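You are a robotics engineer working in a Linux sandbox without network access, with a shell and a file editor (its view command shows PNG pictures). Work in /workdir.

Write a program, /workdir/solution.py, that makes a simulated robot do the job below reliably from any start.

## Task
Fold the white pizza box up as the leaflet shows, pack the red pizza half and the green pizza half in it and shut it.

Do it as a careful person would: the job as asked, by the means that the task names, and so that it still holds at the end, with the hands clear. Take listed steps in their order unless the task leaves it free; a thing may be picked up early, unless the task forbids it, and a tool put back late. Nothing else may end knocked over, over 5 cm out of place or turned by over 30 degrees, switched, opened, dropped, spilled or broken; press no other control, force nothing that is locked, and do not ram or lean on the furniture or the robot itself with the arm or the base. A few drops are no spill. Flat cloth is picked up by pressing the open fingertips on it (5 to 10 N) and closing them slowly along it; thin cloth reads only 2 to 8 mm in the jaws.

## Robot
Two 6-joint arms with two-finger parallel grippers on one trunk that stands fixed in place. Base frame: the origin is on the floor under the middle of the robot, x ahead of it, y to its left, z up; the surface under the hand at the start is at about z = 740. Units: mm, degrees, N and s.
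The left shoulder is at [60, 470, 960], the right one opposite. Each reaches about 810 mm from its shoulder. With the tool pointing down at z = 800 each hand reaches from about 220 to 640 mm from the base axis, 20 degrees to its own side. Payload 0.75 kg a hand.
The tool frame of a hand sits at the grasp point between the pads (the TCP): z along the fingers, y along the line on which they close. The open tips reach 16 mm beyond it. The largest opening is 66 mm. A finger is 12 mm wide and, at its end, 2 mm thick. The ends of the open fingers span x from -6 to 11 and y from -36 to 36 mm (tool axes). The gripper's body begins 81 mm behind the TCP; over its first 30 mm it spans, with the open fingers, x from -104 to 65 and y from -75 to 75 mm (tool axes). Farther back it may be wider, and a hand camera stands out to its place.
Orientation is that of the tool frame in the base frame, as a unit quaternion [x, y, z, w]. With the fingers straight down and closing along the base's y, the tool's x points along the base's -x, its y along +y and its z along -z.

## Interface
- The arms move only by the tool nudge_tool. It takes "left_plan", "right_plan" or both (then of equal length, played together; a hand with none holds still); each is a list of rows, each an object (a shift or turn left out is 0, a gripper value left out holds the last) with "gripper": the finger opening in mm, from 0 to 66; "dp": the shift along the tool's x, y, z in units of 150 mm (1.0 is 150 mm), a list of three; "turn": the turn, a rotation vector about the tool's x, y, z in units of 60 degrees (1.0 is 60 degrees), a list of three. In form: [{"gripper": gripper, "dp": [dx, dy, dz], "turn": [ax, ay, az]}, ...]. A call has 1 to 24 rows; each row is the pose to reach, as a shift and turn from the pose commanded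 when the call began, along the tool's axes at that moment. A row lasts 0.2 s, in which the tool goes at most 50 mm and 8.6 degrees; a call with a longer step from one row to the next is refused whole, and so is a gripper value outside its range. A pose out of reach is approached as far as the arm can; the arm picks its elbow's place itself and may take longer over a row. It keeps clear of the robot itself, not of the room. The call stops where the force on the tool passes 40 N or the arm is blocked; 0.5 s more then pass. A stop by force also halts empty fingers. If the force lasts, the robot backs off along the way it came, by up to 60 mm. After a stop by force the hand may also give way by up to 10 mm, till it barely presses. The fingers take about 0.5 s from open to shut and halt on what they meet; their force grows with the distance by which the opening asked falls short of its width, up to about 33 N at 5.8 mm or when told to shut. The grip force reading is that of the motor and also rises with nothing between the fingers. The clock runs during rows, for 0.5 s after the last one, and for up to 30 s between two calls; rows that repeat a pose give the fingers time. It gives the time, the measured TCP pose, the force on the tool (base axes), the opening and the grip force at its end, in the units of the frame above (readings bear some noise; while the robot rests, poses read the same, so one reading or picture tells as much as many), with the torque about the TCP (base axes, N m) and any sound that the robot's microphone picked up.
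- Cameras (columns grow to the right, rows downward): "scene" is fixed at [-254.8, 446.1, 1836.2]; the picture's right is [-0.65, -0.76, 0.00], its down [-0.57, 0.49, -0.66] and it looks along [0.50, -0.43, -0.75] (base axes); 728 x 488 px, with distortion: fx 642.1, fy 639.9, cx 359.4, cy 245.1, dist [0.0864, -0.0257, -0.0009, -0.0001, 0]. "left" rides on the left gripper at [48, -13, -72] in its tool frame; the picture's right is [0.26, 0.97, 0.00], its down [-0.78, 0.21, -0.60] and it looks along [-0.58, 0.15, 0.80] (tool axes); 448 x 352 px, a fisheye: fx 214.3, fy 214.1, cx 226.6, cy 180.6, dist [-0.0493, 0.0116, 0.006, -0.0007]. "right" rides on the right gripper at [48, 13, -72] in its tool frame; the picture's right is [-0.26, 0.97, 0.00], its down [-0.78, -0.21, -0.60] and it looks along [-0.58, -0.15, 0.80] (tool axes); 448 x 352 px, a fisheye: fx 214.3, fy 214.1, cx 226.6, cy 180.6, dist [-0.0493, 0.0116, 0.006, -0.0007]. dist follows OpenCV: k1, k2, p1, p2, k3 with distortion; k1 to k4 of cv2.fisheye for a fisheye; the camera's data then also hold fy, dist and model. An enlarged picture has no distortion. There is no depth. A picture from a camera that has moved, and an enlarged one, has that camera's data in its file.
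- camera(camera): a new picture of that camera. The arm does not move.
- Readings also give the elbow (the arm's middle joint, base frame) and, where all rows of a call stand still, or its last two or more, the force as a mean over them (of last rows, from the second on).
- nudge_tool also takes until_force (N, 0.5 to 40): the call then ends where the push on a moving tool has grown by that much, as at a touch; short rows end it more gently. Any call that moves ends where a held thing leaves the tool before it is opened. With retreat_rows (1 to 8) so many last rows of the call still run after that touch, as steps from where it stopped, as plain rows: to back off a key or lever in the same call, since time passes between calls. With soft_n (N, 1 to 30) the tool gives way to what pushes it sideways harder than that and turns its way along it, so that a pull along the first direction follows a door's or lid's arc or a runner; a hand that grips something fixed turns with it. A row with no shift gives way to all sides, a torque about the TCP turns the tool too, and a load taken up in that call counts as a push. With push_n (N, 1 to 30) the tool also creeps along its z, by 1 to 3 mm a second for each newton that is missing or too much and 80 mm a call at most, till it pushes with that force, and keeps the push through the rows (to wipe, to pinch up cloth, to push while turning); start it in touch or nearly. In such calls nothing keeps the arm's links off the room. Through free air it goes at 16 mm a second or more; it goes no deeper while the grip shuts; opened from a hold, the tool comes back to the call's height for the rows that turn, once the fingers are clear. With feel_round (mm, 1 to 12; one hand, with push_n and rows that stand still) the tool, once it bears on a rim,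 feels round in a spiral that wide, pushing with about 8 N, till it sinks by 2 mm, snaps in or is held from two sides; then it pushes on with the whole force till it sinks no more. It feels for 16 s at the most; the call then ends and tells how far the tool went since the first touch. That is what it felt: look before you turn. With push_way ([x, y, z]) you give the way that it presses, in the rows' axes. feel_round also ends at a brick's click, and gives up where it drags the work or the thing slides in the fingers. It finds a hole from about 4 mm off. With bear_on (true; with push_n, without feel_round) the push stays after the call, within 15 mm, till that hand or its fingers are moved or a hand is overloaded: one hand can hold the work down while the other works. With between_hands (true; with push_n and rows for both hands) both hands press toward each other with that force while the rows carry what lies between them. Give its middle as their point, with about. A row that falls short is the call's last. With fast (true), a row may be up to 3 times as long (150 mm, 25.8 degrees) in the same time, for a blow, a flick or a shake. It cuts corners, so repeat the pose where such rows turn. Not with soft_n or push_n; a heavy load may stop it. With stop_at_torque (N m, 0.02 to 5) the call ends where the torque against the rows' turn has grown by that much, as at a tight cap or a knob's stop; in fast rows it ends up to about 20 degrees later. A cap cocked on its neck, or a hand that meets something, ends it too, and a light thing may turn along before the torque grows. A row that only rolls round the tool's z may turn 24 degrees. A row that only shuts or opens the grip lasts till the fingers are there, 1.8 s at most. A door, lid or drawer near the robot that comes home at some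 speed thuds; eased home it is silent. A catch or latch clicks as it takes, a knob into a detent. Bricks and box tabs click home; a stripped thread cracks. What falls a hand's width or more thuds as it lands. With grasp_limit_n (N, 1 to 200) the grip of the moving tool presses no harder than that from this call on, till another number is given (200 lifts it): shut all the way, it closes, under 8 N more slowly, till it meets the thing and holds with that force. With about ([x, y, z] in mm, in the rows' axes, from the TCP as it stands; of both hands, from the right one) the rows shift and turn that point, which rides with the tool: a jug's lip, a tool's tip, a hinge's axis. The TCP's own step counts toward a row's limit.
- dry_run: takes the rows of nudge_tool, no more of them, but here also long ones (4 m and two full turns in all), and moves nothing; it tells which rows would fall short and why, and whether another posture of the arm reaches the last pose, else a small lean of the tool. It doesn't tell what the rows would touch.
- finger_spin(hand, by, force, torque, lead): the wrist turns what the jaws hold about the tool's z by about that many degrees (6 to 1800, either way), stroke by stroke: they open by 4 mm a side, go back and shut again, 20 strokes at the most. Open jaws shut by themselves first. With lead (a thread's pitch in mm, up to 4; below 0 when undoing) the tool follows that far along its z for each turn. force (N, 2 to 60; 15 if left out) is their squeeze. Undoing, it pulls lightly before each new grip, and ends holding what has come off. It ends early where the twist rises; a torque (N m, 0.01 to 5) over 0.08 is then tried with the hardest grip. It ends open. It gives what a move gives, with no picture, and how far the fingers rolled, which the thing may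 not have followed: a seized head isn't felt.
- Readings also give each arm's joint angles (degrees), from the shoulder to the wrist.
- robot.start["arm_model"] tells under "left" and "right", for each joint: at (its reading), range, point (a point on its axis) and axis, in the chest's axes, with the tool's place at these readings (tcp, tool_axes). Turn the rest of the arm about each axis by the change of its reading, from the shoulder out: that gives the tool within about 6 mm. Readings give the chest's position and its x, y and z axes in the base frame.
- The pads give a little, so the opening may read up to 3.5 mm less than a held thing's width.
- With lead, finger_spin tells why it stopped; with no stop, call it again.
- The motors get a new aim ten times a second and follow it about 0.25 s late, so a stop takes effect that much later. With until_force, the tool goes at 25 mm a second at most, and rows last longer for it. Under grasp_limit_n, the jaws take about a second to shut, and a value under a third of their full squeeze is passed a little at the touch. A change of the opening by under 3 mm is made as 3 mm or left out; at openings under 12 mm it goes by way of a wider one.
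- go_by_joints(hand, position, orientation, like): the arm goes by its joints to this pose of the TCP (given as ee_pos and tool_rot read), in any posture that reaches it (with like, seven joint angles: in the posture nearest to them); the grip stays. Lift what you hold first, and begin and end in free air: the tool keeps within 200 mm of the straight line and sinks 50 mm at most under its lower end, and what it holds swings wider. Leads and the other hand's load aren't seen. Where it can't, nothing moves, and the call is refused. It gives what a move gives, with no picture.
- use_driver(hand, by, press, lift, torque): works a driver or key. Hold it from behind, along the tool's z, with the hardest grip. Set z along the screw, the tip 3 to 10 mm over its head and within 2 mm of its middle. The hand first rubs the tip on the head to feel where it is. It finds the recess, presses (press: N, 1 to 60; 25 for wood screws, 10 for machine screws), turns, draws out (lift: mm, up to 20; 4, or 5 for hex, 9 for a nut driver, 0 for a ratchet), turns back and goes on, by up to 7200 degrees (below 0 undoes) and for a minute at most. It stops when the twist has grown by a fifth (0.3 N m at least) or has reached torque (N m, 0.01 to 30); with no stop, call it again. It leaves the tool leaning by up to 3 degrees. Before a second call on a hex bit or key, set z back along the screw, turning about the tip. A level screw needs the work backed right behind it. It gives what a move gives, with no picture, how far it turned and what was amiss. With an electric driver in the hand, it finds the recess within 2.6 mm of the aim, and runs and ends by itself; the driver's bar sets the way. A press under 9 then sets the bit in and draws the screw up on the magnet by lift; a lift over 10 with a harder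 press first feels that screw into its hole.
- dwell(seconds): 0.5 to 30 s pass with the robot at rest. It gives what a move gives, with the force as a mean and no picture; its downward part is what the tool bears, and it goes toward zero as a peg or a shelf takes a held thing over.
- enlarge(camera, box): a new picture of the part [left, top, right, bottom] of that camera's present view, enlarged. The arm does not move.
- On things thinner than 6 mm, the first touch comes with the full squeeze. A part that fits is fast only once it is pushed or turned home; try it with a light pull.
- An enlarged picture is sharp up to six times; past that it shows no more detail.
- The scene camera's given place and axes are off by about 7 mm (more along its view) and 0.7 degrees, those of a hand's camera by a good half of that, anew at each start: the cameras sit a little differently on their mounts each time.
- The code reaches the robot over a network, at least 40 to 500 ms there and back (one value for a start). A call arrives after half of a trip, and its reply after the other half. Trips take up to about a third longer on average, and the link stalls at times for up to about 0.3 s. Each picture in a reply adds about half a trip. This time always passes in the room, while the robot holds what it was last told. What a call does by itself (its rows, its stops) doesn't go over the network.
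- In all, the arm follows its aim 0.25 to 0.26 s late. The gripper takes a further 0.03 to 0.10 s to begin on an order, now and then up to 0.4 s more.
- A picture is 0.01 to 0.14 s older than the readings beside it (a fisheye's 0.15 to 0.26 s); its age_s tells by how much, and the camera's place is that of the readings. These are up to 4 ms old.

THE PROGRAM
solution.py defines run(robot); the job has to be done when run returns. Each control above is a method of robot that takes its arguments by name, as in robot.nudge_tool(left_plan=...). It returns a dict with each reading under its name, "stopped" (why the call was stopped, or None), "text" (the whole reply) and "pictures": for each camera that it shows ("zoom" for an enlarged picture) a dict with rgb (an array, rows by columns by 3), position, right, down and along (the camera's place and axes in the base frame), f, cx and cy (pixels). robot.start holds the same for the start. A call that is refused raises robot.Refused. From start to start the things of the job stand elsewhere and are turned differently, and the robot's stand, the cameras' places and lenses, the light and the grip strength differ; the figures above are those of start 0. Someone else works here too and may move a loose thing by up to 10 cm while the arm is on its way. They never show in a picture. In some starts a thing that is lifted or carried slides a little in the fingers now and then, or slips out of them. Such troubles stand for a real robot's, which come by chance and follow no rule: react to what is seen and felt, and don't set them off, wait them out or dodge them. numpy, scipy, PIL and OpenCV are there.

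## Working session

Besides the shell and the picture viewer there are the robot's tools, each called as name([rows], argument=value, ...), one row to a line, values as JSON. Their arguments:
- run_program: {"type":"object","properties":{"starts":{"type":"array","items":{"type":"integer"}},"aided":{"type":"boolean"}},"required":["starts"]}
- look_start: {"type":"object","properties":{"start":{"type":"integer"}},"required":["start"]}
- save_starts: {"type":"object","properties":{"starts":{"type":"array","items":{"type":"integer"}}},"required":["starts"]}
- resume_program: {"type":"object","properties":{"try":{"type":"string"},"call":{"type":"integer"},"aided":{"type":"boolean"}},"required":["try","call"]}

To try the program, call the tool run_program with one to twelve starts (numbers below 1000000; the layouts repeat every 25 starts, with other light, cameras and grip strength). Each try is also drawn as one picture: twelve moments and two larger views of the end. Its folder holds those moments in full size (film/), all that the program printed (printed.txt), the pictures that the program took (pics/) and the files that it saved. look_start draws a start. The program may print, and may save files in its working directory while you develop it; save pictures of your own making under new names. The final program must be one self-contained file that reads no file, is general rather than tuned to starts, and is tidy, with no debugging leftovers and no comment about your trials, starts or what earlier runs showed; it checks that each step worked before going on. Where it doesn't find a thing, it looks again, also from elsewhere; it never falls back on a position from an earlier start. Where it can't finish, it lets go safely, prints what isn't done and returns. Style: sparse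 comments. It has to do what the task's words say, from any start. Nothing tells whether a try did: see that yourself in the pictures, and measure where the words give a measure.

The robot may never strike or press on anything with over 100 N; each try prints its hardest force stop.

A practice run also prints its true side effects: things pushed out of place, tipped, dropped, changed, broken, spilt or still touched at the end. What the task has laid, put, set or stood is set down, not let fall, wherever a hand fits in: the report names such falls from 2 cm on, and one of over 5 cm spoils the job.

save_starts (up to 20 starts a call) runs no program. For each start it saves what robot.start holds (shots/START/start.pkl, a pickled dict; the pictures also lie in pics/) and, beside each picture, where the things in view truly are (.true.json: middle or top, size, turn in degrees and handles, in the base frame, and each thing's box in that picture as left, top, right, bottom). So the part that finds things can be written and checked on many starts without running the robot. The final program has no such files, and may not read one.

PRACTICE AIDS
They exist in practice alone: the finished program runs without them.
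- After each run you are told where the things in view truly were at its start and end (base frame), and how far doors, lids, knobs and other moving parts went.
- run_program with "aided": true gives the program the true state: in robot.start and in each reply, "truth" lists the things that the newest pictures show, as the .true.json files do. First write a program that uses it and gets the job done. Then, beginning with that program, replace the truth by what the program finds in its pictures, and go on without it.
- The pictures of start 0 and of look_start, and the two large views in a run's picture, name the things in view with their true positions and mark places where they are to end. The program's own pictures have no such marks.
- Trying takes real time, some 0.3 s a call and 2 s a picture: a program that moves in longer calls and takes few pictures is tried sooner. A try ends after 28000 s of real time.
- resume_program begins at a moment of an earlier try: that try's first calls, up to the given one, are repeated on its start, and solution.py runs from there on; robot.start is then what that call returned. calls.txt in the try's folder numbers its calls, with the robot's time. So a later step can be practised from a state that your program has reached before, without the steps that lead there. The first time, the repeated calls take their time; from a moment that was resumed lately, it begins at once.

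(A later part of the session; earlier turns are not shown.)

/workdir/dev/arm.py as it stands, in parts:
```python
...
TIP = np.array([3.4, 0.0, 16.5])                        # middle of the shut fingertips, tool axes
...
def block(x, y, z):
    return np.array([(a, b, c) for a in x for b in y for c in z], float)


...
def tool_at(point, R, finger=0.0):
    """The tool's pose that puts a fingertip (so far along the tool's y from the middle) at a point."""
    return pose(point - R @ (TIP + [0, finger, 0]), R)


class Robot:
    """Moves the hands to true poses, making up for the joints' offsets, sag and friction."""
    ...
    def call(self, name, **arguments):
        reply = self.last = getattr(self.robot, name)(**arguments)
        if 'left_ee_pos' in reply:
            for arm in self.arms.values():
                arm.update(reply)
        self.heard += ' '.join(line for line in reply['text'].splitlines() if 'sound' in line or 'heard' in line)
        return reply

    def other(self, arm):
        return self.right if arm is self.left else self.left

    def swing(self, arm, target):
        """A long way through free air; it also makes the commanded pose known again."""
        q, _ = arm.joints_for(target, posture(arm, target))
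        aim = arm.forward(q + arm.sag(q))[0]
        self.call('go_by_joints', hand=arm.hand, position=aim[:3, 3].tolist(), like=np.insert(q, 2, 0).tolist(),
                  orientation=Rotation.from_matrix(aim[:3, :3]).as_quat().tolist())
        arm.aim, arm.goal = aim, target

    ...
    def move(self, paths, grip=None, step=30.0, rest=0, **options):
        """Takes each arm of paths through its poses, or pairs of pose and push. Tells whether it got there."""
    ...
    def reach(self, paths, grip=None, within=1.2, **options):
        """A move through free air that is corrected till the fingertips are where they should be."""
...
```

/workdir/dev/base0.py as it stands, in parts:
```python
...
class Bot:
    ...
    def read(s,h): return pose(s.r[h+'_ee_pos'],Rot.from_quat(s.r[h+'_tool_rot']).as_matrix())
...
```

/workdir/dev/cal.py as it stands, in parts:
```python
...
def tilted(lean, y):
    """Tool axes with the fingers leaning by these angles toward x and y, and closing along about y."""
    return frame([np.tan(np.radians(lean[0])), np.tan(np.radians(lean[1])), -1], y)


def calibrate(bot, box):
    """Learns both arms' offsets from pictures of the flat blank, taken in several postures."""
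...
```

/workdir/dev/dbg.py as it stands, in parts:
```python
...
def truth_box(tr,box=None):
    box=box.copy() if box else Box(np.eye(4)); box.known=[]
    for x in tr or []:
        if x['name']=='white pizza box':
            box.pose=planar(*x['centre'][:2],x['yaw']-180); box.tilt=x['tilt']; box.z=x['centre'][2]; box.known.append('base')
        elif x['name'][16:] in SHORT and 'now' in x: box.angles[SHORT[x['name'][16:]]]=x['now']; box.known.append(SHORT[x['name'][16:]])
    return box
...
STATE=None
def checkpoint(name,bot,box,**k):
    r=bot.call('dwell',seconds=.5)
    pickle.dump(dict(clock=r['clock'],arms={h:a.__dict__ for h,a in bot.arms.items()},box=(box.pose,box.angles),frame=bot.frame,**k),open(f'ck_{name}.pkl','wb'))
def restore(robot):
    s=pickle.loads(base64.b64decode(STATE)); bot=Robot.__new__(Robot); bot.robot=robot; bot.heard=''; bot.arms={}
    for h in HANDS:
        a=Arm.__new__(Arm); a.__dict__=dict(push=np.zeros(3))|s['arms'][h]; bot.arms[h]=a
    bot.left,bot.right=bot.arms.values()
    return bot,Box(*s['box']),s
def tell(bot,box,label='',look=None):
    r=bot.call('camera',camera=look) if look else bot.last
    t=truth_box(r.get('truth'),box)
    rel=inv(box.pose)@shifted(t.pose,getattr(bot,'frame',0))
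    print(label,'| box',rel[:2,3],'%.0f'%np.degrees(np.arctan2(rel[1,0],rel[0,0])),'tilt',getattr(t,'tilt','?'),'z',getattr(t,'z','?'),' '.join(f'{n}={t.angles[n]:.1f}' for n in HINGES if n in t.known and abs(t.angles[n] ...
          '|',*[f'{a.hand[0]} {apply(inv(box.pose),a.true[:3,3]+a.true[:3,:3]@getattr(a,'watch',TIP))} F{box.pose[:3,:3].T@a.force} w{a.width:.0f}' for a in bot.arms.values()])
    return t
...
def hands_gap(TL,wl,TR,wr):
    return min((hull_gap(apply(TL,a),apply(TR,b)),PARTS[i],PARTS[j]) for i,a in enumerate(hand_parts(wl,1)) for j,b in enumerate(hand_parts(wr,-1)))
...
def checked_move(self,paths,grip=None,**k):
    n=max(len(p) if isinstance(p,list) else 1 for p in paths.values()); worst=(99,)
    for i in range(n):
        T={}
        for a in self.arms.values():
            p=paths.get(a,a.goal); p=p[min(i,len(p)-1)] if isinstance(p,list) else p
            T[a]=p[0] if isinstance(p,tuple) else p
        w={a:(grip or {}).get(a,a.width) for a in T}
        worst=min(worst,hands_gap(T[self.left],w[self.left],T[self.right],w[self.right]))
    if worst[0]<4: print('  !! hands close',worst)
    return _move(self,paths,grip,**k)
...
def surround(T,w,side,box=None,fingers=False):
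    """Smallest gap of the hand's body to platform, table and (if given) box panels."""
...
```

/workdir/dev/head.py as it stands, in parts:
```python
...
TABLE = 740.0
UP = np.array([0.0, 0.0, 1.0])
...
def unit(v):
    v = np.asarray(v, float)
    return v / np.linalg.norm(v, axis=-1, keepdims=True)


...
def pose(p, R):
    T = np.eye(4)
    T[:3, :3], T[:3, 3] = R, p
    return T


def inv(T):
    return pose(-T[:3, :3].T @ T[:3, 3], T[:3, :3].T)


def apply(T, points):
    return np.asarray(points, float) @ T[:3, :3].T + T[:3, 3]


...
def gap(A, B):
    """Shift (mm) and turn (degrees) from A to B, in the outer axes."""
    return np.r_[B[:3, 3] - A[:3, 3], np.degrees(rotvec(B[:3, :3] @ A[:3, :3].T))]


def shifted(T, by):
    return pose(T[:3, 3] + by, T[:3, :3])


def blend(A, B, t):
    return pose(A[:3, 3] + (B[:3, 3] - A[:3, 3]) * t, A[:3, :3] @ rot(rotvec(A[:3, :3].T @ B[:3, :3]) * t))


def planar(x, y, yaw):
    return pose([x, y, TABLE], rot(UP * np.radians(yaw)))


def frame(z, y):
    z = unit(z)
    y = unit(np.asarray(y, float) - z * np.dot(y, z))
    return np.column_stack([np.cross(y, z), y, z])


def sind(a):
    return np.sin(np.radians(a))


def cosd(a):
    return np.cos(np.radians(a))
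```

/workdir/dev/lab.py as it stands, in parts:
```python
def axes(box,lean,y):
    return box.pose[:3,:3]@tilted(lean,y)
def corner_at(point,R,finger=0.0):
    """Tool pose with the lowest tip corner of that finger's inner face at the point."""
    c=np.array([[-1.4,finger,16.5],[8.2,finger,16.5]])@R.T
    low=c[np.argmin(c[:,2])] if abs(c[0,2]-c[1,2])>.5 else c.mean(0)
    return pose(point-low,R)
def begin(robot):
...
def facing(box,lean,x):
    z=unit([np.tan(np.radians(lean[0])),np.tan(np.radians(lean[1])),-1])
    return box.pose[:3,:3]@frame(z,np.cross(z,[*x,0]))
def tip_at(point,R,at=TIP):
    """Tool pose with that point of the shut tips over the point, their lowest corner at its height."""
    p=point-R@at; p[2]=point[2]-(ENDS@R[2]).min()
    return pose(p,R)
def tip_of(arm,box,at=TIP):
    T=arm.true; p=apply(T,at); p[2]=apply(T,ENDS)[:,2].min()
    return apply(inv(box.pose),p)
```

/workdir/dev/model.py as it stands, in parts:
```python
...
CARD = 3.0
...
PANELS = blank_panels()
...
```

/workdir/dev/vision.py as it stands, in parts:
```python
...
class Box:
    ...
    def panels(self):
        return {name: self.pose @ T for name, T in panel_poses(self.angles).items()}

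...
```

resume_program(try="020_start9", call=35, aided=true)

```text
start 9: the program ran to its end; ended at 188 s after 21 calls; force stops 0; side effects: pizza box is still touched; picture: runs/024_start9/film.png
truly, at the start (base frame, mm): white pizza box middle [383.0, 38.0, 741.0], turned 174.0 degrees; red pizza half middle [574.0, 71.0, 756.0], turned 92.0 degrees; white pizza box inside top [383.0, 36.0, 743.0], turned 174.0 degrees; green pizza half middle [576.0, -19.0, 756.0], turned -88.0 degrees; white pizza box lid middle [364.0, -139.0, 741.0], turned to 0.0 degrees (shut 90.0, open 0.0); white pizza box lid flap middle [355.0, -221.0, 741.0], turned to 0.0 degrees (shut 90.0, open 0.0); white pizza box left lid wing middle [452.0, -152.0, 741.0], turned to 0.0 degrees (shut 90.0, open 0.0); white pizza box right front ear middle [295.0, 142.0, 741.0], turned to -0.0 degrees (shut 90.0, open 0.0); white pizza box right lid wing middle [275.0, -132.0, 741.0], turned to 0.0 degrees (shut 90.0, open 0.0); white pizza box back wall middle [373.0, -53.0, 741.0], turned to -0.0 degrees (shut 90.0, open 0.0); white pizza box front wall middle [393.0, 129.0, 741.0], turned to -0.0 degrees (shut 90.0, open 0.0); white pizza box wall top middle [396.0, 155.0, 741.0], turned to -0.0 degrees (shut 90.0, open 0.0); white pizza box right side middle [284.0, 49.0, 741.0], turned to -0.0 degrees (shut 90.0, open 0.0); white pizza box inner wall middle [399.0, 180.0, 741.0], turned to 0.0 degrees (shut 90.0, open 0.0); white pizza box left back ear middle [471.0, -63.0, 741.0], turned to 0.0 degrees (shut 90.0, open 0.0); white pizza box right back ear middle [275.0, -42.0, 741.0], turned to 0.0 degrees (shut 90.0, open 0.0)
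truly, at the end (base frame, mm): white pizza box middle [369.0, 40.0, 741.0], turned 175.0 degrees; red pizza half middle [586.0, 69.0, 756.0], turned 87.0 degrees; white pizza box inside top [369.0, 38.0, 743.0], turned 175.0 degrees; green pizza half middle [581.0, -21.0, 756.0], turned -94.0 degrees; white pizza box right side middle [271.0, 49.0, 748.0], turned to 17.7 degrees (shut 90.0, open 0.0); white pizza box left side middle [468.0, 31.0, 742.0], turned to 0.1 degrees (shut 90.0, open 0.0); white pizza box left back ear middle [459.0, -60.0, 742.0], turned to 0.0 degrees (shut 90.0, open 0.0); white pizza box right front ear middle [280.0, 143.0, 748.0], turned to 0.0 degrees (shut 90.0, open 0.0); white pizza box back wall middle [361.0, -51.0, 741.0], turned to 0.0 degrees (shut 90.0, open 0.0); white pizza box right back ear middle [263.0, -42.0, 748.0], turned to 0.0 degrees (shut 90.0, open 0.0); white pizza box left front ear middle [476.0, 125.0, 742.0], turned to 0.6 degrees (shut 90.0, open 0.0); white pizza box front wall middle [377.0, 131.0, 742.0], turned to 0.0 degrees (shut 90.0, open 0.0); toy serving board middle [585.0, 24.0, 744.0], turned -94.0 degrees; white pizza box left lid wing middle [441.0, -148.0, 742.0], turned to 0.0 degrees (shut 90.0, open 0.0); white pizza box wall top middle [380.0, 157.0, 742.0], turned to -0.0 degrees (shut 90.0, open 0.0); white pizza box lid middle [353.0, -138.0, 742.0], turned to -0.0 degrees (shut 90.0, open 0.0)
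truly, parts that move: white pizza box lid turns from 90 (shut) to 0 (open) degrees: 0 at the start, 0 to 0 on the way, -0 at the end; white pizza box lid flap turns from 90 (shut) to 0 (open) degrees: 0 at the start, 0 to 0 on the way, 0 at the end; white pizza box left lid wing turns from 90 (shut) to 0 (open) degrees: 0 at the start, 0 to 0 on the way, 0 at the end; white pizza box right front ear turns from 90 (shut) to 0 (open) degrees: -0 at the start, -0 to -0 on the way, 0 at the end; white pizza box right lid wing turns from 90 (shut) to 0 (open) degrees: 0 at the start, 0 to 0 on the way, 0 at the end; white pizza box back wall turns from 90 (shut) to 0 (open) degrees: -0 at the start, -0 to -0 on the way, 0 at the end; white pizza box front wall turns from 90 (shut) to 0 (open) degrees: -0 at the start, -0 to 0.1 on the way, 0 at the end; white pizza box wall top turns from 90 (shut) to 0 (open) degrees: -0 at the start, -0 to -0 on the way, -0 at the end
90 -93.9,28.4:41.6[-16.  12.   6.] ears 0.0 0.0 tilt 0
back -105.2,19.9:17.8[ 4. -6. -4.] ears 0.0 0.0 tilt 0
90 -68.0,30.7:17.8[-7.  7.  2.] ears 0.0 0.0 tilt 0
dwell -68.0,30.7:17.7[-4.  5.  2.] ears 0.0 0.0 tilt 0
dwell -67.9,30.7:17.7[-3.  6.  3.] ears 0.0 0.0 tilt 0
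back -106.1,21.1:17.7[ 5. -8. -4.] ears 0.0 0.0 tilt 0
dwell -106.3,21.2:17.7[ 4. -6. -4.] ears 0.0 0.0 tilt 0
115 -55.6,33.1:17.7[-6.  6.  2.] ears 0.0 0.0 tilt 0
   back -107.0,25.8:17.7[ 5. -9. -4.] ears 0.0 0.0 tilt 0
130 -50.0,27.0:17.7[-5.  7.  2.] ears 0.0 0.0 tilt 0
   back -106.2,25.2:17.7[ 5. -7. -5.] ears 0.0 0.0 tilt 0
145 -44.4,18.0:17.7[-5.  6.  3.] ears 0.0 0.0 tilt 0
   back -105.5,26.6:17.7[ 6. -7. -4.] ears 0.0 0.0 tilt 0
160 -42.2,8.2:17.7[-6.  6.  2.] ears 0.0 0.0 tilt 0
   back -106.6,25.1:17.7[ 4. -8. -4.] ears 0.0 0.0 tilt 0
175 -42.5,7.0:17.7[-10.  15.  19.] ears 0.0 0.0 tilt 0
   back -106.1,24.4:17.7[ 5. -7. -4.] ears 0.0 0.0 tilt 0
 | box [-13.9   1.1] 1 tilt 0 z 741.0 sideR=17.7 fearL=0.6 | l [-110.8   38.6   19.5] F[ 5.5 -6.1 -3.8] w66 r [ 63.2 -21.9   4.7] F[-5.7 -7.4 27. ] w0
```

```bash
cd /workdir && cat > dev/e10.py <<'E'
def run(robot):
    bot,box=begin(robot); L,R=bot.left,bot.right
    P=lambda *p:apply(box.pose,p); V=lambda *p:box.pose[:3,:3]@p
    RR=facing(box,(-12,28),(0,-1)); Y=8; L.watch=np.array([3.4,-33,16.5])
    bot.reach({R:tip_at(P(55,0,12),RR),L:corner_at(P(-125,Y,25),axes(box,(5,-5),[1,0,0]),-33)},grip={R:0})
    H=tip_at(P(55,0,3),RR)
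    bot.move({R:[H,(H,V(0,0,-20))]},step=5)
    bot.call('camera',camera='scene')
    def now():
        t=truth_box(bot.last['truth'],box); return t.angles['sideR'],apply(inv(box.pose)@L.true,L.watch),apply(inv(box.pose),apply(shifted(t.pose,bot.frame),[-121.2,Y,0]))[0]
    for lean in ((5,-3),(7,-3),(5,-3)):
        f,step=16,2
        e=now()[2]
        RL=axes(box,lean,[1,0,0]); C=lambda x,z:corner_at(P(e+x,Y,z),RL,-33); out=[]
        bot.reach({L:C(-4,12)},within=2)
        bot.move({L:[C(-4,0),(C(-4,0),V(0,0,-6)),(C(2,0),V(7,0,-7)),(C(1,0),V(f,0,-7))],R:[(H,V(0,0,-20))]*3+[(H,V(-f/2,0,-20))]},step=5); a,p0,e1=now(); out.append('%.1f,%.1f:%.1f'%(p0[0]-e1,p0[2],a))
        bot.move({L:[(C(1,0),V(f,0,-1)),(C(5,20),V(f,0,0))]},step=step); a,p,e1=now(); out.append('%.1f,%.1f:%.1f'%(p[0]-e1,p[2],a)); F=L.force
        bot.move({L:[C(0,p[2]),C(-10,p[2])],R:(H,V(0,0,-20))}); out.append('set %.1f'%now()[0])
        print(lean,f,step,*out,F.round())
        if now()[0]>5: break
    RL=facing(box,(4,-10),(1,0)); C=lambda x,z,y=Y:tip_at(P(x,y,z),RL,LEAD)
    bot.move({L:[corner_at(P(-135,Y,40),axes(box,(5,-5),[1,0,0]),-33)]})
    bot.reach({L:C(-130,30)},grip={L:0}); bot.reach({L:C(-128,2)})
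    checkpoint('set',bot,box)
    def brief(s=''):
        t=truth_box(bot.last['truth'],box); p=tip_of(L,box,LEAD)
        print(f"{s}{p[0]:.1f},{p[2]:.1f}:{t.angles['sideR']:.1f}{L.force.round()}",'ears',t.angles['fearR'],t.angles['bearR'],'tilt',t.tilt); return t.angles['sideR']
    arc=lambda a,r=36:C(-76.5-r*cosd(a)-1.5*sind(a),1.5+r*sind(a)-1.5*cosd(a))
    bot.move({L:[(C(-76.5-45*cosd(a)-1.5*sind(a)-1,1.5+45*sind(a)-7-a/12),V(f,0,0)) for a,f in ((10,8),(20,10),(30,10),(45,6),(60,4),(75,4),(90,4))]},step=6); brief('90 ')
    bot.move({L:C(-105,25)}); brief('back ')
    bot.move({L:(C(-78,30),V(5,0,0))},step=6); brief('90 ')
    for i in range(2): bot.call('dwell',seconds=30); brief('dwell ')
    bot.move({L:C(-105,25)}); brief('back ')
    bot.call('dwell',seconds=30); brief('dwell ')
    for top in (115,130,145,160,175):
        A=np.arange(80,top+1,5)
        bot.move({L:[(arc(a),5*V(sind(a),0,cosd(a))) for a in A]},step=6); brief('%d '%top)
        bot.move({L:[shifted(arc(a),-6*V(sind(a),0,cosd(a))) for a in A[::-2]]+[C(-105,28)]}); brief('   back ')
    tell(bot,box)
E
./mk @009/cal dbg lab e10
```

```text
009_start9 [['18', '25.0', 's', 'dwell']]
```

resume_program(try="009_start9", call=18, aided=true)

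```text
start 9: the program ran to its end; ended at 181 s after 34 calls; force stops 0; side effects: pizza box is still touched; picture: runs/025_start9/film.png
truly, at the start (base frame, mm): white pizza box middle [383.0, 38.0, 741.0], turned 174.0 degrees; red pizza half middle [574.0, 71.0, 756.0], turned 92.0 degrees; white pizza box inside top [383.0, 36.0, 743.0], turned 174.0 degrees; green pizza half middle [576.0, -19.0, 756.0], turned -88.0 degrees; white pizza box lid middle [364.0, -139.0, 741.0], turned to 0.0 degrees (shut 90.0, open 0.0); white pizza box lid flap middle [355.0, -221.0, 741.0], turned to 0.0 degrees (shut 90.0, open 0.0); white pizza box left lid wing middle [452.0, -152.0, 741.0], turned to 0.0 degrees (shut 90.0, open 0.0); white pizza box right front ear middle [295.0, 142.0, 741.0], turned to -0.0 degrees (shut 90.0, open 0.0); white pizza box right lid wing middle [275.0, -132.0, 741.0], turned to 0.0 degrees (shut 90.0, open 0.0); white pizza box back wall middle [373.0, -53.0, 741.0], turned to -0.0 degrees (shut 90.0, open 0.0); white pizza box front wall middle [393.0, 129.0, 741.0], turned to -0.0 degrees (shut 90.0, open 0.0); white pizza box wall top middle [396.0, 155.0, 741.0], turned to -0.0 degrees (shut 90.0, open 0.0); white pizza box right side middle [284.0, 49.0, 741.0], turned to -0.0 degrees (shut 90.0, open 0.0); white pizza box inner wall middle [399.0, 180.0, 741.0], turned to 0.0 degrees (shut 90.0, open 0.0); white pizza box left back ear middle [471.0, -63.0, 741.0], turned to 0.0 degrees (shut 90.0, open 0.0); white pizza box right back ear middle [275.0, -42.0, 741.0], turned to 0.0 degrees (shut 90.0, open 0.0)
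truly, at the end (base frame, mm): white pizza box middle [388.0, 36.0, 741.0], turned 175.0 degrees; red pizza half middle [574.0, 71.0, 756.0], turned 92.0 degrees; white pizza box inside top [387.0, 34.0, 743.0], turned 175.0 degrees; green pizza half middle [576.0, -19.0, 756.0], turned -88.0 degrees; white pizza box left side middle [486.0, 27.0, 742.0], turned to 0.2 degrees (shut 90.0, open 0.0); white pizza box right side middle [310.0, 42.0, 764.0], turned to 85.5 degrees (shut 90.0, open 0.0); white pizza box right front ear middle [301.0, 132.0, 763.0], turned to -35.1 degrees (shut 90.0, open 0.0); white pizza box left back ear middle [478.0, -64.0, 742.0], turned to 0.0 degrees (shut 90.0, open 0.0); white pizza box back wall middle [380.0, -56.0, 742.0], turned to 0.0 degrees (shut 90.0, open 0.0); white pizza box right back ear middle [288.0, -43.0, 763.0], turned to -35.1 degrees (shut 90.0, open 0.0); white pizza box left front ear middle [494.0, 121.0, 742.0], turned to 0.1 degrees (shut 90.0, open 0.0); white pizza box front wall middle [395.0, 127.0, 742.0], turned to 0.0 degrees (shut 90.0, open 0.0); toy serving board middle [575.0, 26.0, 744.0], turned -88.0 degrees; white pizza box wall top middle [397.0, 153.0, 742.0], turned to -0.0 degrees (shut 90.0, open 0.0); white pizza box inner wall middle [400.0, 178.0, 742.0], turned to -0.0 degrees (shut 90.0, open 0.0); white pizza box left lid wing middle [461.0, -152.0, 742.0], turned to 0.0 degrees (shut 90.0, open 0.0)
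truly, parts that move: white pizza box lid turns from 90 (shut) to 0 (open) degrees: 0 at the start, 0 to 0 on the way, 0 at the end; white pizza box lid flap turns from 90 (shut) to 0 (open) degrees: 0 at the start, 0 to 0 on the way, 0 at the end; white pizza box left lid wing turns from 90 (shut) to 0 (open) degrees: 0 at the start, 0 to 0 on the way, 0 at the end; white pizza box right front ear turns from 90 (shut) to 0 (open) degrees: -0 at the start, -46.8 to -0 on the way, -35.1 at the end; white pizza box right lid wing turns from 90 (shut) to 0 (open) degrees: 0 at the start, 0 to 0 on the way, 0 at the end; white pizza box back wall turns from 90 (shut) to 0 (open) degrees: -0 at the start, -0 to 0.1 on the way, 0 at the end; white pizza box front wall turns from 90 (shut) to 0 (open) degrees: -0 at the start, -0 to -0 on the way, 0 at the end; white pizza box wall top turns from 90 (shut) to 0 (open) degrees: -0 at the start, -0 to -0 on the way, -0 at the end
(5, -3) 16 2 0.3,-0.9:0.0 4.0,18.0:25.1 set 7.4 [-14.   3.  -4.]
90 -77.6,37.9:88.4[-8.  7.  6.] ears 0.0 0.0 tilt 0
back -107.4,24.6:45.4[ 4. -6. -4.] ears 0.0 0.0 tilt 0
90 -75.0,35.3:91.4[-7.  5.  4.] ears 0.0 0.0 tilt 0
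dwell -73.4,34.6:93.2[-7.  5.  4.] ears 0.0 0.0 tilt 0
dwell -73.1,34.6:93.2[-7.  6.  4.] ears 0.0 0.0 tilt 0
back -106.0,24.1:54.2[ 5. -7. -4.] ears 0.0 0.0 tilt 0
dwell -106.3,23.8:54.2[ 4. -7. -4.] ears 0.0 0.0 tilt 0
115 -62.1,36.0:110.0[-9.  7.  3.] ears 0.0 0.0 tilt 0
   back -105.5,27.0:58.3[ 4. -7. -4.] ears 0.0 0.0 tilt 0
130 -55.2,30.1:123.5[-8.  7.  4.] ears 0.0 0.0 tilt 0
   back -105.9,27.5:64.0[ 5. -8. -5.] ears 0.0 0.0 tilt 0
145 -50.5,23.2:136.3[-10.   9.   8.] ears -2.6 -2.6 tilt 0
   back -106.7,28.9:71.4[ 5. -7. -4.] ears -0.9 -0.9 tilt 0
160 -47.3,20.2:143.2[-12.  13.  17.] ears -16.6 -16.6 tilt 0
   back -104.8,27.9:78.0[ 5. -7. -4.] ears -7.3 -7.3 tilt 0
175 -42.5,16.3:152.8[-11.  16.  24.] ears -46.8 -46.7 tilt 0
   back -105.3,28.3:85.5[ 4. -7. -4.] ears -35.1 -35.1 tilt 0
 | box [ 5.5 -0.8] 1 tilt 0 z 741.0 sideR=85.5 fearR=-35.1 bearR=-35.1 | l [-110.    38.4   23.1] F[ 4.7 -6.7 -3.9] w0 r [59.7 -1.2  4.7] F[-1.8 -3.4 19. ] w0
```

```bash
cd /workdir
cat > dev/e11.py <<'E'
def run(robot):
    bot,box=begin(robot); L,R=bot.left,bot.right
    P=lambda *p:apply(box.pose,p); V=lambda *p:box.pose[:3,:3]@p
    RR=facing(box,(0,20),(0,-1)); RL=facing(box,(0,-20),(0,1))
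    A=lambda z:tip_at(P(0,50,z),RL); B=lambda z:tip_at(P(0,-130,z),RR)
    bot.reach({L:A(12),R:B(12)},grip={L:0,R:0}); tell(bot,box,'start','scene')
    for f,(dx,dy,da) in ((6,(-25,0,0)),(12,(-50,30,0)),(6,(-40,70,15)),(4,(-40,70,35))):
        bot.move({L:[A(3),(A(3),V(0,0,-f))],R:[B(3),(B(3),V(0,0,-f))]},step=5); tell(bot,box,'down')
        D=planar(383+dx,38+dy,-6+da)@inv(planar(383,38,-6)) if f==6 and da==0 else planar(383+dx,38+dy,-6+da)@inv(old)
        old=planar(383+dx,38+dy,-6+da)
        a,b=[shifted(T,apply(D,apply(T,TIP))-apply(T,TIP)) for T in (A(3),B(3))]
        bot.move({L:(a,V(0,0,-f)),R:(b,V(0,0,-f))},step=8); tell(bot,box,'slid')
        bot.move({L:[a,shifted(a,[0,0,12])],R:[b,shifted(b,[0,0,12])]},step=5)
        t=tell(bot,box,'up'); print('wanted',old[:2,3],-6+da,'got',t.pose[:2,3],np.degrees(np.arctan2(t.pose[1,0],t.pose[0,0])))
        box.pose=shifted(t.pose,bot.frame); old=t.pose
        bot.reach({L:A(12),R:B(12)})
    bot.move({L:A(80),R:B(80)})
E
./mk @009/cal dbg lab e11
```

```text
009_start9 [['18', '25.0', 's', 'dwell']]
```

resume_program(try="009_start9", call=18, aided=true)

```text
start 9: the program ran to its end; ended at 62 s after 30 calls; force stops 0; side effects: none; picture: runs/026_start9/film.png
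truly, at the start (base frame, mm): white pizza box middle [383.0, 38.0, 741.0], turned 174.0 degrees; red pizza half middle [574.0, 71.0, 756.0], turned 92.0 degrees; white pizza box inside top [383.0, 36.0, 743.0], turned 174.0 degrees; green pizza half middle [576.0, -19.0, 756.0], turned -88.0 degrees; white pizza box lid middle [364.0, -139.0, 741.0], turned to 0.0 degrees (shut 90.0, open 0.0); white pizza box lid flap middle [355.0, -221.0, 741.0], turned to 0.0 degrees (shut 90.0, open 0.0); white pizza box left lid wing middle [452.0, -152.0, 741.0], turned to 0.0 degrees (shut 90.0, open 0.0); white pizza box right front ear middle [295.0, 142.0, 741.0], turned to -0.0 degrees (shut 90.0, open 0.0); white pizza box right lid wing middle [275.0, -132.0, 741.0], turned to 0.0 degrees (shut 90.0, open 0.0); white pizza box back wall middle [373.0, -53.0, 741.0], turned to -0.0 degrees (shut 90.0, open 0.0); white pizza box front wall middle [393.0, 129.0, 741.0], turned to -0.0 degrees (shut 90.0, open 0.0); white pizza box wall top middle [396.0, 155.0, 741.0], turned to -0.0 degrees (shut 90.0, open 0.0); white pizza box right side middle [284.0, 49.0, 741.0], turned to -0.0 degrees (shut 90.0, open 0.0); white pizza box inner wall middle [399.0, 180.0, 741.0], turned to 0.0 degrees (shut 90.0, open 0.0); white pizza box left back ear middle [471.0, -63.0, 741.0], turned to 0.0 degrees (shut 90.0, open 0.0); white pizza box right back ear middle [275.0, -42.0, 741.0], turned to 0.0 degrees (shut 90.0, open 0.0)
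truly, at the end (base frame, mm): white pizza box middle [355.0, 112.0, 742.0], turned -170.0 degrees; red pizza half middle [574.0, 71.0, 756.0], turned 92.0 degrees; white pizza box inside top [355.0, 111.0, 743.0], turned -170.0 degrees; green pizza half middle [576.0, -19.0, 756.0], turned -88.0 degrees; white pizza box front wall middle [338.0, 202.0, 742.0], turned to 0.0 degrees (shut 90.0, open 0.0); white pizza box back wall middle [371.0, 22.0, 742.0], turned to -0.0 degrees (shut 90.0, open 0.0); white pizza box lid middle [387.0, -63.0, 741.0], turned to 0.0 degrees (shut 90.0, open 0.0); white pizza box wall top middle [334.0, 228.0, 742.0], turned to 0.0 degrees (shut 90.0, open 0.0); white pizza box inner wall middle [329.0, 253.0, 742.0], turned to -0.0 degrees (shut 90.0, open 0.0); white pizza box right lid wing middle [300.0, -82.0, 742.0], turned to 0.1 degrees (shut 90.0, open 0.0); white pizza box left lid wing middle [475.0, -50.0, 742.0], turned to 0.1 degrees (shut 90.0, open 0.0); white pizza box left front ear middle [435.0, 223.0, 742.0], turned to 0.0 degrees (shut 90.0, open 0.0); white pizza box right back ear middle [274.0, 5.0, 742.0], turned to 0.0 degrees (shut 90.0, open 0.0); white pizza box right front ear middle [240.0, 187.0, 742.0], turned to 0.0 degrees (shut 90.0, open 0.0); white pizza box left back ear middle [469.0, 40.0, 742.0], turned to 0.0 degrees (shut 90.0, open 0.0); white pizza box left side middle [452.0, 130.0, 742.0], turned to 0.0 degrees (shut 90.0, open 0.0)
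truly, parts that move: white pizza box lid turns from 90 (shut) to 0 (open) degrees: 0 at the start, 0 to 0 on the way, 0 at the end; white pizza box lid flap turns from 90 (shut) to 0 (open) degrees: 0 at the start, 0 to 0 on the way, 0 at the end; white pizza box left lid wing turns from 90 (shut) to 0 (open) degrees: 0 at the start, 0 to 0.1 on the way, 0.1 at the end; white pizza box right front ear turns from 90 (shut) to 0 (open) degrees: -0 at the start, -0 to -0 on the way, 0 at the end; white pizza box right lid wing turns from 90 (shut) to 0 (open) degrees: 0 at the start, 0 to 0.1 on the way, 0.1 at the end; white pizza box back wall turns from 90 (shut) to 0 (open) degrees: -0 at the start, -0 to -0 on the way, -0 at the end; white pizza box front wall turns from 90 (shut) to 0 (open) degrees: -0 at the start, -0 to -0 on the way, 0 at the end; white pizza box wall top turns from 90 (shut) to 0 (open) degrees: -0 at the start, -0 to -0 on the way, 0 at the end
start | box [0.3 0.7] 0 tilt 0 z 741.0  | l [ 0.  50.4 13.5] F[-7.4  4.3  2.9] w0 r [  -0.6 -130.2   13.5] F[ 4.6  6.5 -4.5] w0
down | box [0.3 0.7] 0 tilt 0 z 741.0  | l [-0.6 50.8  3.9] F[ 0.5 -0.8 12.3] w0 r [  -0.4 -129.7    4.2] F[1.3 3.3 7.9] w0
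slid | box [-13.7  -0.9] 0 tilt 0 z 742.0  | l [-18.   51.4   4. ] F[ 7.4 -2.6  3.6] w0 r [ -18.7 -134.7    4.6] F[6.  5.  0.7] w0
up | box [-15.6  -1.1] 0 tilt 0 z 742.0  | l [-24.6  46.   15.4] F[ 3.1 -2.5 -5.4] w0 r [ -24.8 -131.3   16. ] F[ 4.   2.3 -5.1] w0
wanted [358.  38.] -6 got [367.  38.] -6.000000000000001
down | box [0. 0.] -0 tilt 0 z 741.0  | l [-1.  50.1  3.9] F[-1.4  0.8 18. ] w0 r [  -0.8 -129.2    3.9] F[ 0.9  1.2 18.8] w0
slid | box [-19.8  16. ] 2 tilt 0 z 742.0  | l [-33.8  76.5   4.2] F[ 8.3 -4.9  7.2] w0 r [ -18.  -113.5    4.6] F[ 1.9 -9.9 17.9] w0
up | box [-21.9  16.8] 1 tilt 0 z 742.0  | l [-37.6  74.6  15.3] F[ 4.2 -3.4 -5.1] w0 r [ -39.1 -103.6   15.1] F[ 1.1  1.1 -4.9] w0
wanted [333.  68.] -6 got [347.  57.] -5.0
down | box [0. 0.] -0 tilt 0 z 741.0  | l [ 0.3 50.7  3.9] F[-3.2  2.   8.9] w0 r [   0.5 -130.1    4.5] F[ 0.2 -1.8  9.8] w0
slid | box [ 1.3 42.3] 8 tilt 0 z 742.0  | l [-20.6  99.6   4.3] F[ 5.8 -5.4 -0.2] w0 r [ 24.8 -77.9   4.5] F[ -5.6 -11.8  11.2] w0
up | box [ 1.2 43.3] 8 tilt 0 z 742.0  | l [-20.  101.2  15.8] F[-0.  -1.1 -5.1] w0 r [ 23.5 -72.8  16.1] F[ 4.2  4.7 -5.2] w0
wanted [343. 108.] 9 got [352. 100.] 3.000000000000031
down | box [0. 0.] -0 tilt 0 z 741.0  | l [-1.3 49.4  3.9] F[-1.3  3.6  9.3] w0 r [   0.2 -131.2    4.4] F[ 0.4 -0.8  6.4] w0
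slid | box [ 3.6 11.8] 7 tilt 0 z 741.0  | l [-26.3  56.2   4.2] F[ 5.7 -4.9 -1.9] w0 r [  45.1 -104.2    4.7] F[-8.9 -9.1  6.5] w0
up | box [ 3.6 11.8] 7 tilt 0 z 742.0  | l [-29.7  54.2  16.1] F[ 3.4 -2.3 -5.9] w0 r [  51.4 -104.7   16.8] F[ 6.   6.1 -3.4] w0
wanted [343. 108.] 29 got [355. 112.] 10.000000000000004
```

```bash
cd /workdir
cat > dev/work.py <<'E'


# ---------------------------------------------------------------- folding
ENDS = block((-1.4, 8.2), (-2, 2), [16.5])


def facing(box, lean, x):
    """Tool axes with the fingers leaning by these angles toward the box's X and Y, and the tool's x along about x."""
    z = unit([np.tan(np.radians(lean[0])), np.tan(np.radians(lean[1])), -1])
    return box.pose[:3, :3] @ frame(z, np.cross(z, [*x, 0]))


def tip_at(point, R, finger=0.0):
    """The tool's pose with the lowest corner of the shut tips, or of one finger's inner face, at a point."""
    corners = (block((-1.4, 8.2), [finger], [16.5]) if finger else ENDS) @ R.T
    weights = np.exp(-corners[:, 2] * 2)
    low = weights @ corners / weights.sum()
    return pose(point - [low[0], low[1], corners[:, 2].min()], R)


class Crease:
    """A place on a crease: where its panel's outer face lies at each angle."""

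    def __init__(self, box, name, along):
        parent, (x, y), (u, v), _ = PANELS[name]
        T = box.panels()[parent]
        self.origin = apply(T, [x if u else along, y if v else along, 0])
        self.flat, self.inside = T[:3, :3] @ [u, v, 0], T[:3, 2]

    def out(self, angle):
        return cosd(angle) * self.flat + sind(angle) * self.inside

    def at(self, angle, radius, off=0.0):
        return self.origin + radius * self.out(angle) - (CARD / 2 + off) * self.out(angle + 90)


class Job:
    def __init__(self, bot, box):
        self.bot, self.box, self.left, self.right = bot, box, bot.left, bot.right
        self.holder = None

    def at(self, *point):
        return apply(self.box.pose, point)

    def hover(self, targets, grip=None, height=75.0):
        """Takes hands up, over and down to poses."""
        paths = {}
        for arm, T in targets.items():
            high = [shifted(P, UP * max(0.0, TABLE + height - apply(P, TIP)[2])) for P in (arm.goal, T)]
            paths[arm] = high
        self.bot.move({arm: path[0] for arm, path in paths.items()})
        self.bot.move({arm: path[1] for arm, path in paths.items()}, grip)
        self.bot.reach(targets)

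    def hold(self, arm, T, force=20.0):
        self.holder = arm, T, force
        self.bot.move({arm: [T, (T, -force * UP)]}, step=5)

    def release(self):
        arm, T, _ = self.holder
        self.bot.move({arm: [T, shifted(T, 12 * UP)]}, step=8)
        self.holder = None

    def work(self, arm, path, **options):
        """A move of one hand while the other holds the card down and takes up half of the push."""
        path = [p if isinstance(p, tuple) else (p, np.zeros(3)) for p in path]
        holder, T, force = self.holder
        return self.bot.move({arm: path, holder: [(T, -.5 * push * [1, 1, 0] - force * UP) for _, push in path]}, **options)

    def scoop(self, arm, crease, length, R, push=16.0):
        """Lifts a flat panel's edge by friction till its crease keeps a bend. Tells whether the finger kept the edge."""
        out, finger = crease.flat, np.sign(R[:, 1] @ crease.flat) * arm.width / 2
        edge = crease.at(0, length)

        def beside(x, z):
            return tip_at(edge + x * out + z * UP, R, finger)

        def where():
            return (apply(arm.true, TIP + [0, finger, 0]) - edge) @ np.c_[out, UP]

        self.bot.reach({arm: beside(4, 12)}, within=2)
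        self.work(arm, [beside(4, 0), (beside(4, 0), -6 * UP), (beside(-2, 0), -7 * out - 7 * UP),
                        (beside(-1, 0), -push * out - 7 * UP)], step=5)
        before = where()
        self.work(arm, [(beside(-1, 0), -push * out - UP)] + [
            (beside(length * (cosd(a) - 1) - 1, length * sind(a)), -push * out) for a in (9, 18, 27)], step=2)
        after = where()
        self.work(arm, [beside(0, after[1]), beside(10, after[1])])
        print('scoop', before, after, '%.1f' % (after[0] - before[0] + length * (1 - cosd(27))))
        return after[0] - before[0] > length * (cosd(27) - 1) - 6

    def turn_up(self, arm, crease, length, R, upto, force=4.0):
        """Gets under a panel's raised edge and turns it over its crease."""
        finger = np.sign(R[:, 1] @ crease.flat) * arm.width / 2
        path = [tip_at(crease.at(0, length + 6) + UP, R, finger)]
        self.bot.reach({arm: path[0]}, within=2)
        for angle in np.linspace(10, upto, int(upto / 10)):
            point = crease.at(angle, length) - 10 * crease.out(max(angle, 80))
            point[2] = max(point[2], TABLE + 1)
            push = force * crease.out(angle + 90) - max(0, 12 - angle / 6) * crease.out(angle)
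            path.append((tip_at(point, R, finger), push))
        self.work(arm, path, step=6)
        return [tip_at(crease.at(a, length - 10, 8), R, finger) for a in np.arange(upto, 69, -15)]

    def slide(self, target):
        for attempt in range(6):
            off = gap(self.box.pose, target)
            print('slide', off)
            if np.hypot(*off[:2]) < 6 and abs(off[5]) < 2:
                return
            spots = {self.left: (0, 90, 3), self.right: (0, -225, 3)}
            axes = {arm: tilted((5, -20 * arm.side), (-arm.side, 0, 0)) for arm in spots}
            self.hover({arm: tip_at(self.at(*spots[arm]) + 10 * UP, axes[arm]) for arm in spots},
                       dict.fromkeys(spots, 0), height=20 if attempt else 75)
            paths = {}
            for arm, spot in spots.items():
                points = [apply(blend(self.box.pose, target, t), spot) for t in np.linspace(0, 1, 5)]
                poses = [tip_at(point, axes[arm]) for point in points]
                push = 4 * unit(points[-1] - points[0]) - 10 * UP
                paths[arm] = [poses[0], (poses[0], -10 * UP)] + [(T, push) for T in poses] + [poses[-1], shifted(poses[-1], 15 * UP)]
            self.bot.move(paths, step=8)
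            self.look()

    def fold_side(self, name, arm, lean):
        box, sign, holder = self.box, 1 if name == 'sideL' else -1, self.bot.other(arm)
        R = facing(box, (-5 * sign, -lean * arm.side), (0, arm.side))
        H = tip_at(self.at(-50 * sign, 0, 3), facing(box, (12 * sign, 28 * arm.side), (0, -arm.side)))
        crease = Crease(box, name, 8 * arm.side)
        self.hover({holder: shifted(H, 10 * UP), arm: tip_at(crease.at(0, 49) + 15 * UP, R, np.sign(R[:, 1] @ crease.flat) * 33)},
                   {holder: 0, arm: 66})
        self.hold(holder, H)
        for attempt in range(4):
            if self.scoop(arm, crease, 44.7, R):
                break
        self.look('scooped')
        back = self.turn_up(arm, crease, 44.7, R, 145)
        self.look('over')
        self.bot.call('dwell', seconds=20)
        self.work(arm, back)
        self.release()
        self.look('back')

    def fold_ear(self, name, arm, upto=165):
        box, sign, end = self.box, 1 if name[-1] == 'L' else -1, arm.side
        R = facing(box, (5, -15 * end), (0, end))
        crease = Crease(box, name, 107 * sign)
        angles = np.linspace(box.angles[name] - 12, upto, 15)
        poses = [tool_at(crease.at(a, 36, 7), R) for a in angles]
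        self.hover({arm: poses[0]}, {arm: 0})
        self.work(arm, [(T, 1.5 * crease.out(a + 90)) for a, T in zip(angles, poses)], step=8)
        self.look('over')
        self.work(arm, poses[:6:-1] + [shifted(poses[7], 35 * UP)])
        self.look('back')
E
cat > dev/lab.py <<'E'


def begin(robot):
    if STATE:
        bot,box,s=restore(robot); bot.frame=s.get('frame',np.array([6.2,-3,0])); bot.last=robot.start; job=Job(bot,box)
        if s.get('holder'): job.holder=(bot.arms[s['holder'][0]],*s['holder'][1:])
        return job
    bot=Robot(robot)
    box=truth_box(robot.start['truth'])
    for a in bot.arms.values(): bot.swing(a,tool_at(apply(box.pose,[-20,a.side*170-50,200]),tilted((0,-15*a.side),[a.side,1,0])))
    calibrate(bot,box)
    bot.frame=box.pose[:3,3]-truth_box(robot.start['truth']).pose[:3,3]
    job=Job(bot,box); mark(job,'cal')
    return job
def mark(job,name):
    checkpoint(name,job.bot,job.box,holder=job.holder and (job.holder[0].hand,*job.holder[1:]))
def truth_look(self,label='',look=None):
    t=tell(self.bot,self.box,label,look)
    if 'base' in t.known: self.box.pose=shifted(t.pose,self.bot.frame)
    self.box.angles=t.angles
Job.look=truth_look
E
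python3 - <<'E'
s=open('/workdir/dev/dbg.py').read()
s=s.replace("""        worst=min(worst,hands_gap(T[self.left],w[self.left],T[self.right],w[self.right]))
""","""        worst=min(worst,hands_gap(T[self.left],w[self.left],T[self.right],w[self.right]),*[surround(T[a],w[a],a.side) for a in paths])
""").replace("print('  !! hands close',worst)","print('  !! close %.0f %s %s'%worst)")
open('/workdir/dev/dbg.py','w').write(s)
E
cat > dev/e12.py <<'E'
def run(robot):
    job=begin(robot); bot=job.bot; L,R=bot.left,bot.right
    job.hover({a:tool_at(job.at(-40,a.side*150-50,200),tilted((10,-20*a.side),(-a.side,0,0))) for a in (L,R)})
    job.look('top','right')
    job.slide(planar(372,45,0)); mark(job,'placed')
    job.fold_side('sideL',L,22)
    job.fold_side('sideR',L,5); mark(job,'sides')
    for arm,spot,names in ((R,(0,55,3),('bearL','bearR')),(L,(0,-92,3),('fearL','fearR'))):
        H=tip_at(job.at(*spot),facing(job.box,(0,25*arm.side),(0,-arm.side)))
        job.hover({bot.other(arm):shifted(H,10*UP),arm:tool_at(job.at(0,110*arm.side,80),facing(job.box,(5,-15*arm.side),(0,arm.side)))},{L:0,R:0})
        job.hold(bot.other(arm),H)
        for n in names: job.fold_ear(n,arm,165 if n[-1]=='L' else 150)
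        job.release()
    mark(job,'ears')
E
./mk @009/cal work dbg lab e12
```

```text
009_start9 [['18', '25.0', 's', 'dwell']]
```

resume_program(try="009_start9", call=18, aided=true)

```text
start 9: the program crashed; ended at 61 s after 23 calls; force stops 0; side effects: none; picture: runs/027_start9/film.png
truly, at the start (base frame, mm): white pizza box middle [383.0, 38.0, 741.0], turned 174.0 degrees; red pizza half middle [574.0, 71.0, 756.0], turned 92.0 degrees; white pizza box inside top [383.0, 36.0, 743.0], turned 174.0 degrees; green pizza half middle [576.0, -19.0, 756.0], turned -88.0 degrees; white pizza box lid middle [364.0, -139.0, 741.0], turned to 0.0 degrees (shut 90.0, open 0.0); white pizza box lid flap middle [355.0, -221.0, 741.0], turned to 0.0 degrees (shut 90.0, open 0.0); white pizza box left lid wing middle [452.0, -152.0, 741.0], turned to 0.0 degrees (shut 90.0, open 0.0); white pizza box right front ear middle [295.0, 142.0, 741.0], turned to -0.0 degrees (shut 90.0, open 0.0); white pizza box right lid wing middle [275.0, -132.0, 741.0], turned to 0.0 degrees (shut 90.0, open 0.0); white pizza box back wall middle [373.0, -53.0, 741.0], turned to -0.0 degrees (shut 90.0, open 0.0); white pizza box front wall middle [393.0, 129.0, 741.0], turned to -0.0 degrees (shut 90.0, open 0.0); white pizza box wall top middle [396.0, 155.0, 741.0], turned to -0.0 degrees (shut 90.0, open 0.0); white pizza box right side middle [284.0, 49.0, 741.0], turned to -0.0 degrees (shut 90.0, open 0.0); white pizza box inner wall middle [399.0, 180.0, 741.0], turned to 0.0 degrees (shut 90.0, open 0.0); white pizza box left back ear middle [471.0, -63.0, 741.0], turned to 0.0 degrees (shut 90.0, open 0.0); white pizza box right back ear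 middle [275.0, -42.0, 741.0], turned to 0.0 degrees (shut 90.0, open 0.0)
truly, at the end (base frame, mm): white pizza box middle [369.0, 47.0, 742.0], turned 179.0 degrees; red pizza half middle [574.0, 71.0, 756.0], turned 92.0 degrees; white pizza box inside top [369.0, 45.0, 743.0], turned 179.0 degrees; green pizza half middle [576.0, -19.0, 756.0], turned -88.0 degrees; white pizza box front wall middle [371.0, 139.0, 742.0], turned to -0.0 degrees (shut 90.0, open 0.0); white pizza box wall top middle [371.0, 165.0, 742.0], turned to 0.1 degrees (shut 90.0, open 0.0); white pizza box lid flap middle [365.0, -213.0, 742.0], turned to 0.0 degrees (shut 90.0, open 0.0); white pizza box inner wall middle [372.0, 190.0, 742.0], turned to -0.0 degrees (shut 90.0, open 0.0); white pizza box lid middle [366.0, -131.0, 741.0], turned to 0.0 degrees (shut 90.0, open 0.0); white pizza box right front ear middle [272.0, 143.0, 742.0], turned to 0.0 degrees (shut 90.0, open 0.0); white pizza box right lid wing middle [277.0, -132.0, 742.0], turned to 0.0 degrees (shut 90.0, open 0.0); white pizza box left lid wing middle [455.0, -135.0, 742.0], turned to 0.1 degrees (shut 90.0, open 0.0); white pizza box left front ear middle [470.0, 140.0, 742.0], turned to 0.0 degrees (shut 90.0, open 0.0); white pizza box right side middle [270.0, 49.0, 742.0], turned to 0.0 degrees (shut 90.0, open 0.0); white pizza box back wall middle [368.0, -45.0, 742.0], turned to -0.0 degrees (shut 90.0, open 0.0); white pizza box left side middle [468.0, 45.0, 742.0], turned to 0.0 degrees (shut 90.0, open 0.0)
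truly, parts that move: white pizza box lid turns from 90 (shut) to 0 (open) degrees: 0 at the start, 0 to 0 on the way, 0 at the end; white pizza box lid flap turns from 90 (shut) to 0 (open) degrees: 0 at the start, 0 to 0 on the way, 0 at the end; white pizza box left lid wing turns from 90 (shut) to 0 (open) degrees: 0 at the start, 0 to 0.1 on the way, 0.1 at the end; white pizza box right front ear turns from 90 (shut) to 0 (open) degrees: -0 at the start, -0 to -0 on the way, 0 at the end; white pizza box right lid wing turns from 90 (shut) to 0 (open) degrees: 0 at the start, 0 to 0 on the way, 0 at the end; white pizza box back wall turns from 90 (shut) to 0 (open) degrees: -0 at the start, -0 to -0 on the way, -0 at the end; white pizza box front wall turns from 90 (shut) to 0 (open) degrees: -0 at the start, -0 to -0 on the way, -0 at the end; white pizza box wall top turns from 90 (shut) to 0 (open) degrees: -0 at the start, -0 to 0.1 on the way, 0.1 at the end
top | box [0.3 0.7] 0 tilt 0 z 741.0  | l [-40.5 100.8 199.6] F[ 3.1 -1.4 -3.7] w66 r [ -40.8 -200.6  199.9] F[ 1.3  2.5 -2.4] w66
slide [-17.2  10.    0.    0.    0.    6. ]
 | box [-10.8   6.9] 3 tilt 0 z 742.0  | l [-23.9  95.2  20.8] F[ 1.7 -2.2 -4.9] w0 r [   7.4 -210.6   19.5] F[ 3.9  3.2 -5.5] w0
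slide [-7.2  2.   0.   0.   0.   3. ]
 | box [-1.1  1.9] 1 tilt 0 z 742.0  | l [-7.8 88.5 20.5] F[ 3.5 -2.2 -5.3] w0 r [   4.3 -219.7   18.7] F[ 1.5  1.2 -5.1] w0
slide [-6.2  0.   0.   0.   0.   2. ]
 | box [-3.  -1.1] 1 tilt 0 z 742.0  | l [-6.5 84.3 20.9] F[ 4.4 -3.  -5.2] w0 r [   2.3 -220.3   20.2] F[ 4.3  3.  -6. ] w0
slide [-3.2  1.   0.   0.   0.   1. ]
Traceback (most recent call last):
  File "solution.py", line 936, in run
    job.fold_side('sideL',L,22)
    ~~~~~~~~~~~~~^^^^^^^^^^^^^^
  File "solution.py", line 812, in fold_side
    self.hover({holder: shifted(H, 10 * UP), arm: tip_at(crease.at(0, 49) + 15 * UP, R, np.sign(R[:, 1] @ crease.flat) * 33)},
    ~~~~~~~~~~^^^^^^^^^^^^^^^^^^^^^^^^^^^^^^^^^^^^^^^^^^^^^^^^^^^^^^^^^^^^^^^^^^^^^^^^^^^^^^^^^^^^^^^^^^^^^^^^^^^^^^^^^^^^^^^^
  File "solution.py", line 735, in hover
    self.bot.move({arm: path[1] for arm, path in paths.items()}, grip)
    ~~~~~~~~~~~~~^^^^^^^^^^^^^^^^^^^^^^^^^^^^^^^^^^^^^^^^^^^^^^^^^^^^^
  File "solution.py", line 896, in checked_move
    return _move(self,paths,grip,**k)
  File "solution.py", line 343, in move
    aims = {arm: self.aims(arm, poses[arm], pushes[arm]) for arm in paths}
                 ~~~~~~~~~^^^^^^^^^^^^^^^^^^^^^^^^^^^^^^
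  File "solution.py", line 322, in aims
    raise Failed(f'the {arm.hand} hand does not reach {target[:3, 3].round()}')
<run_path>.Failed: the right hand does not reach [ 354. -101.  830.]
```

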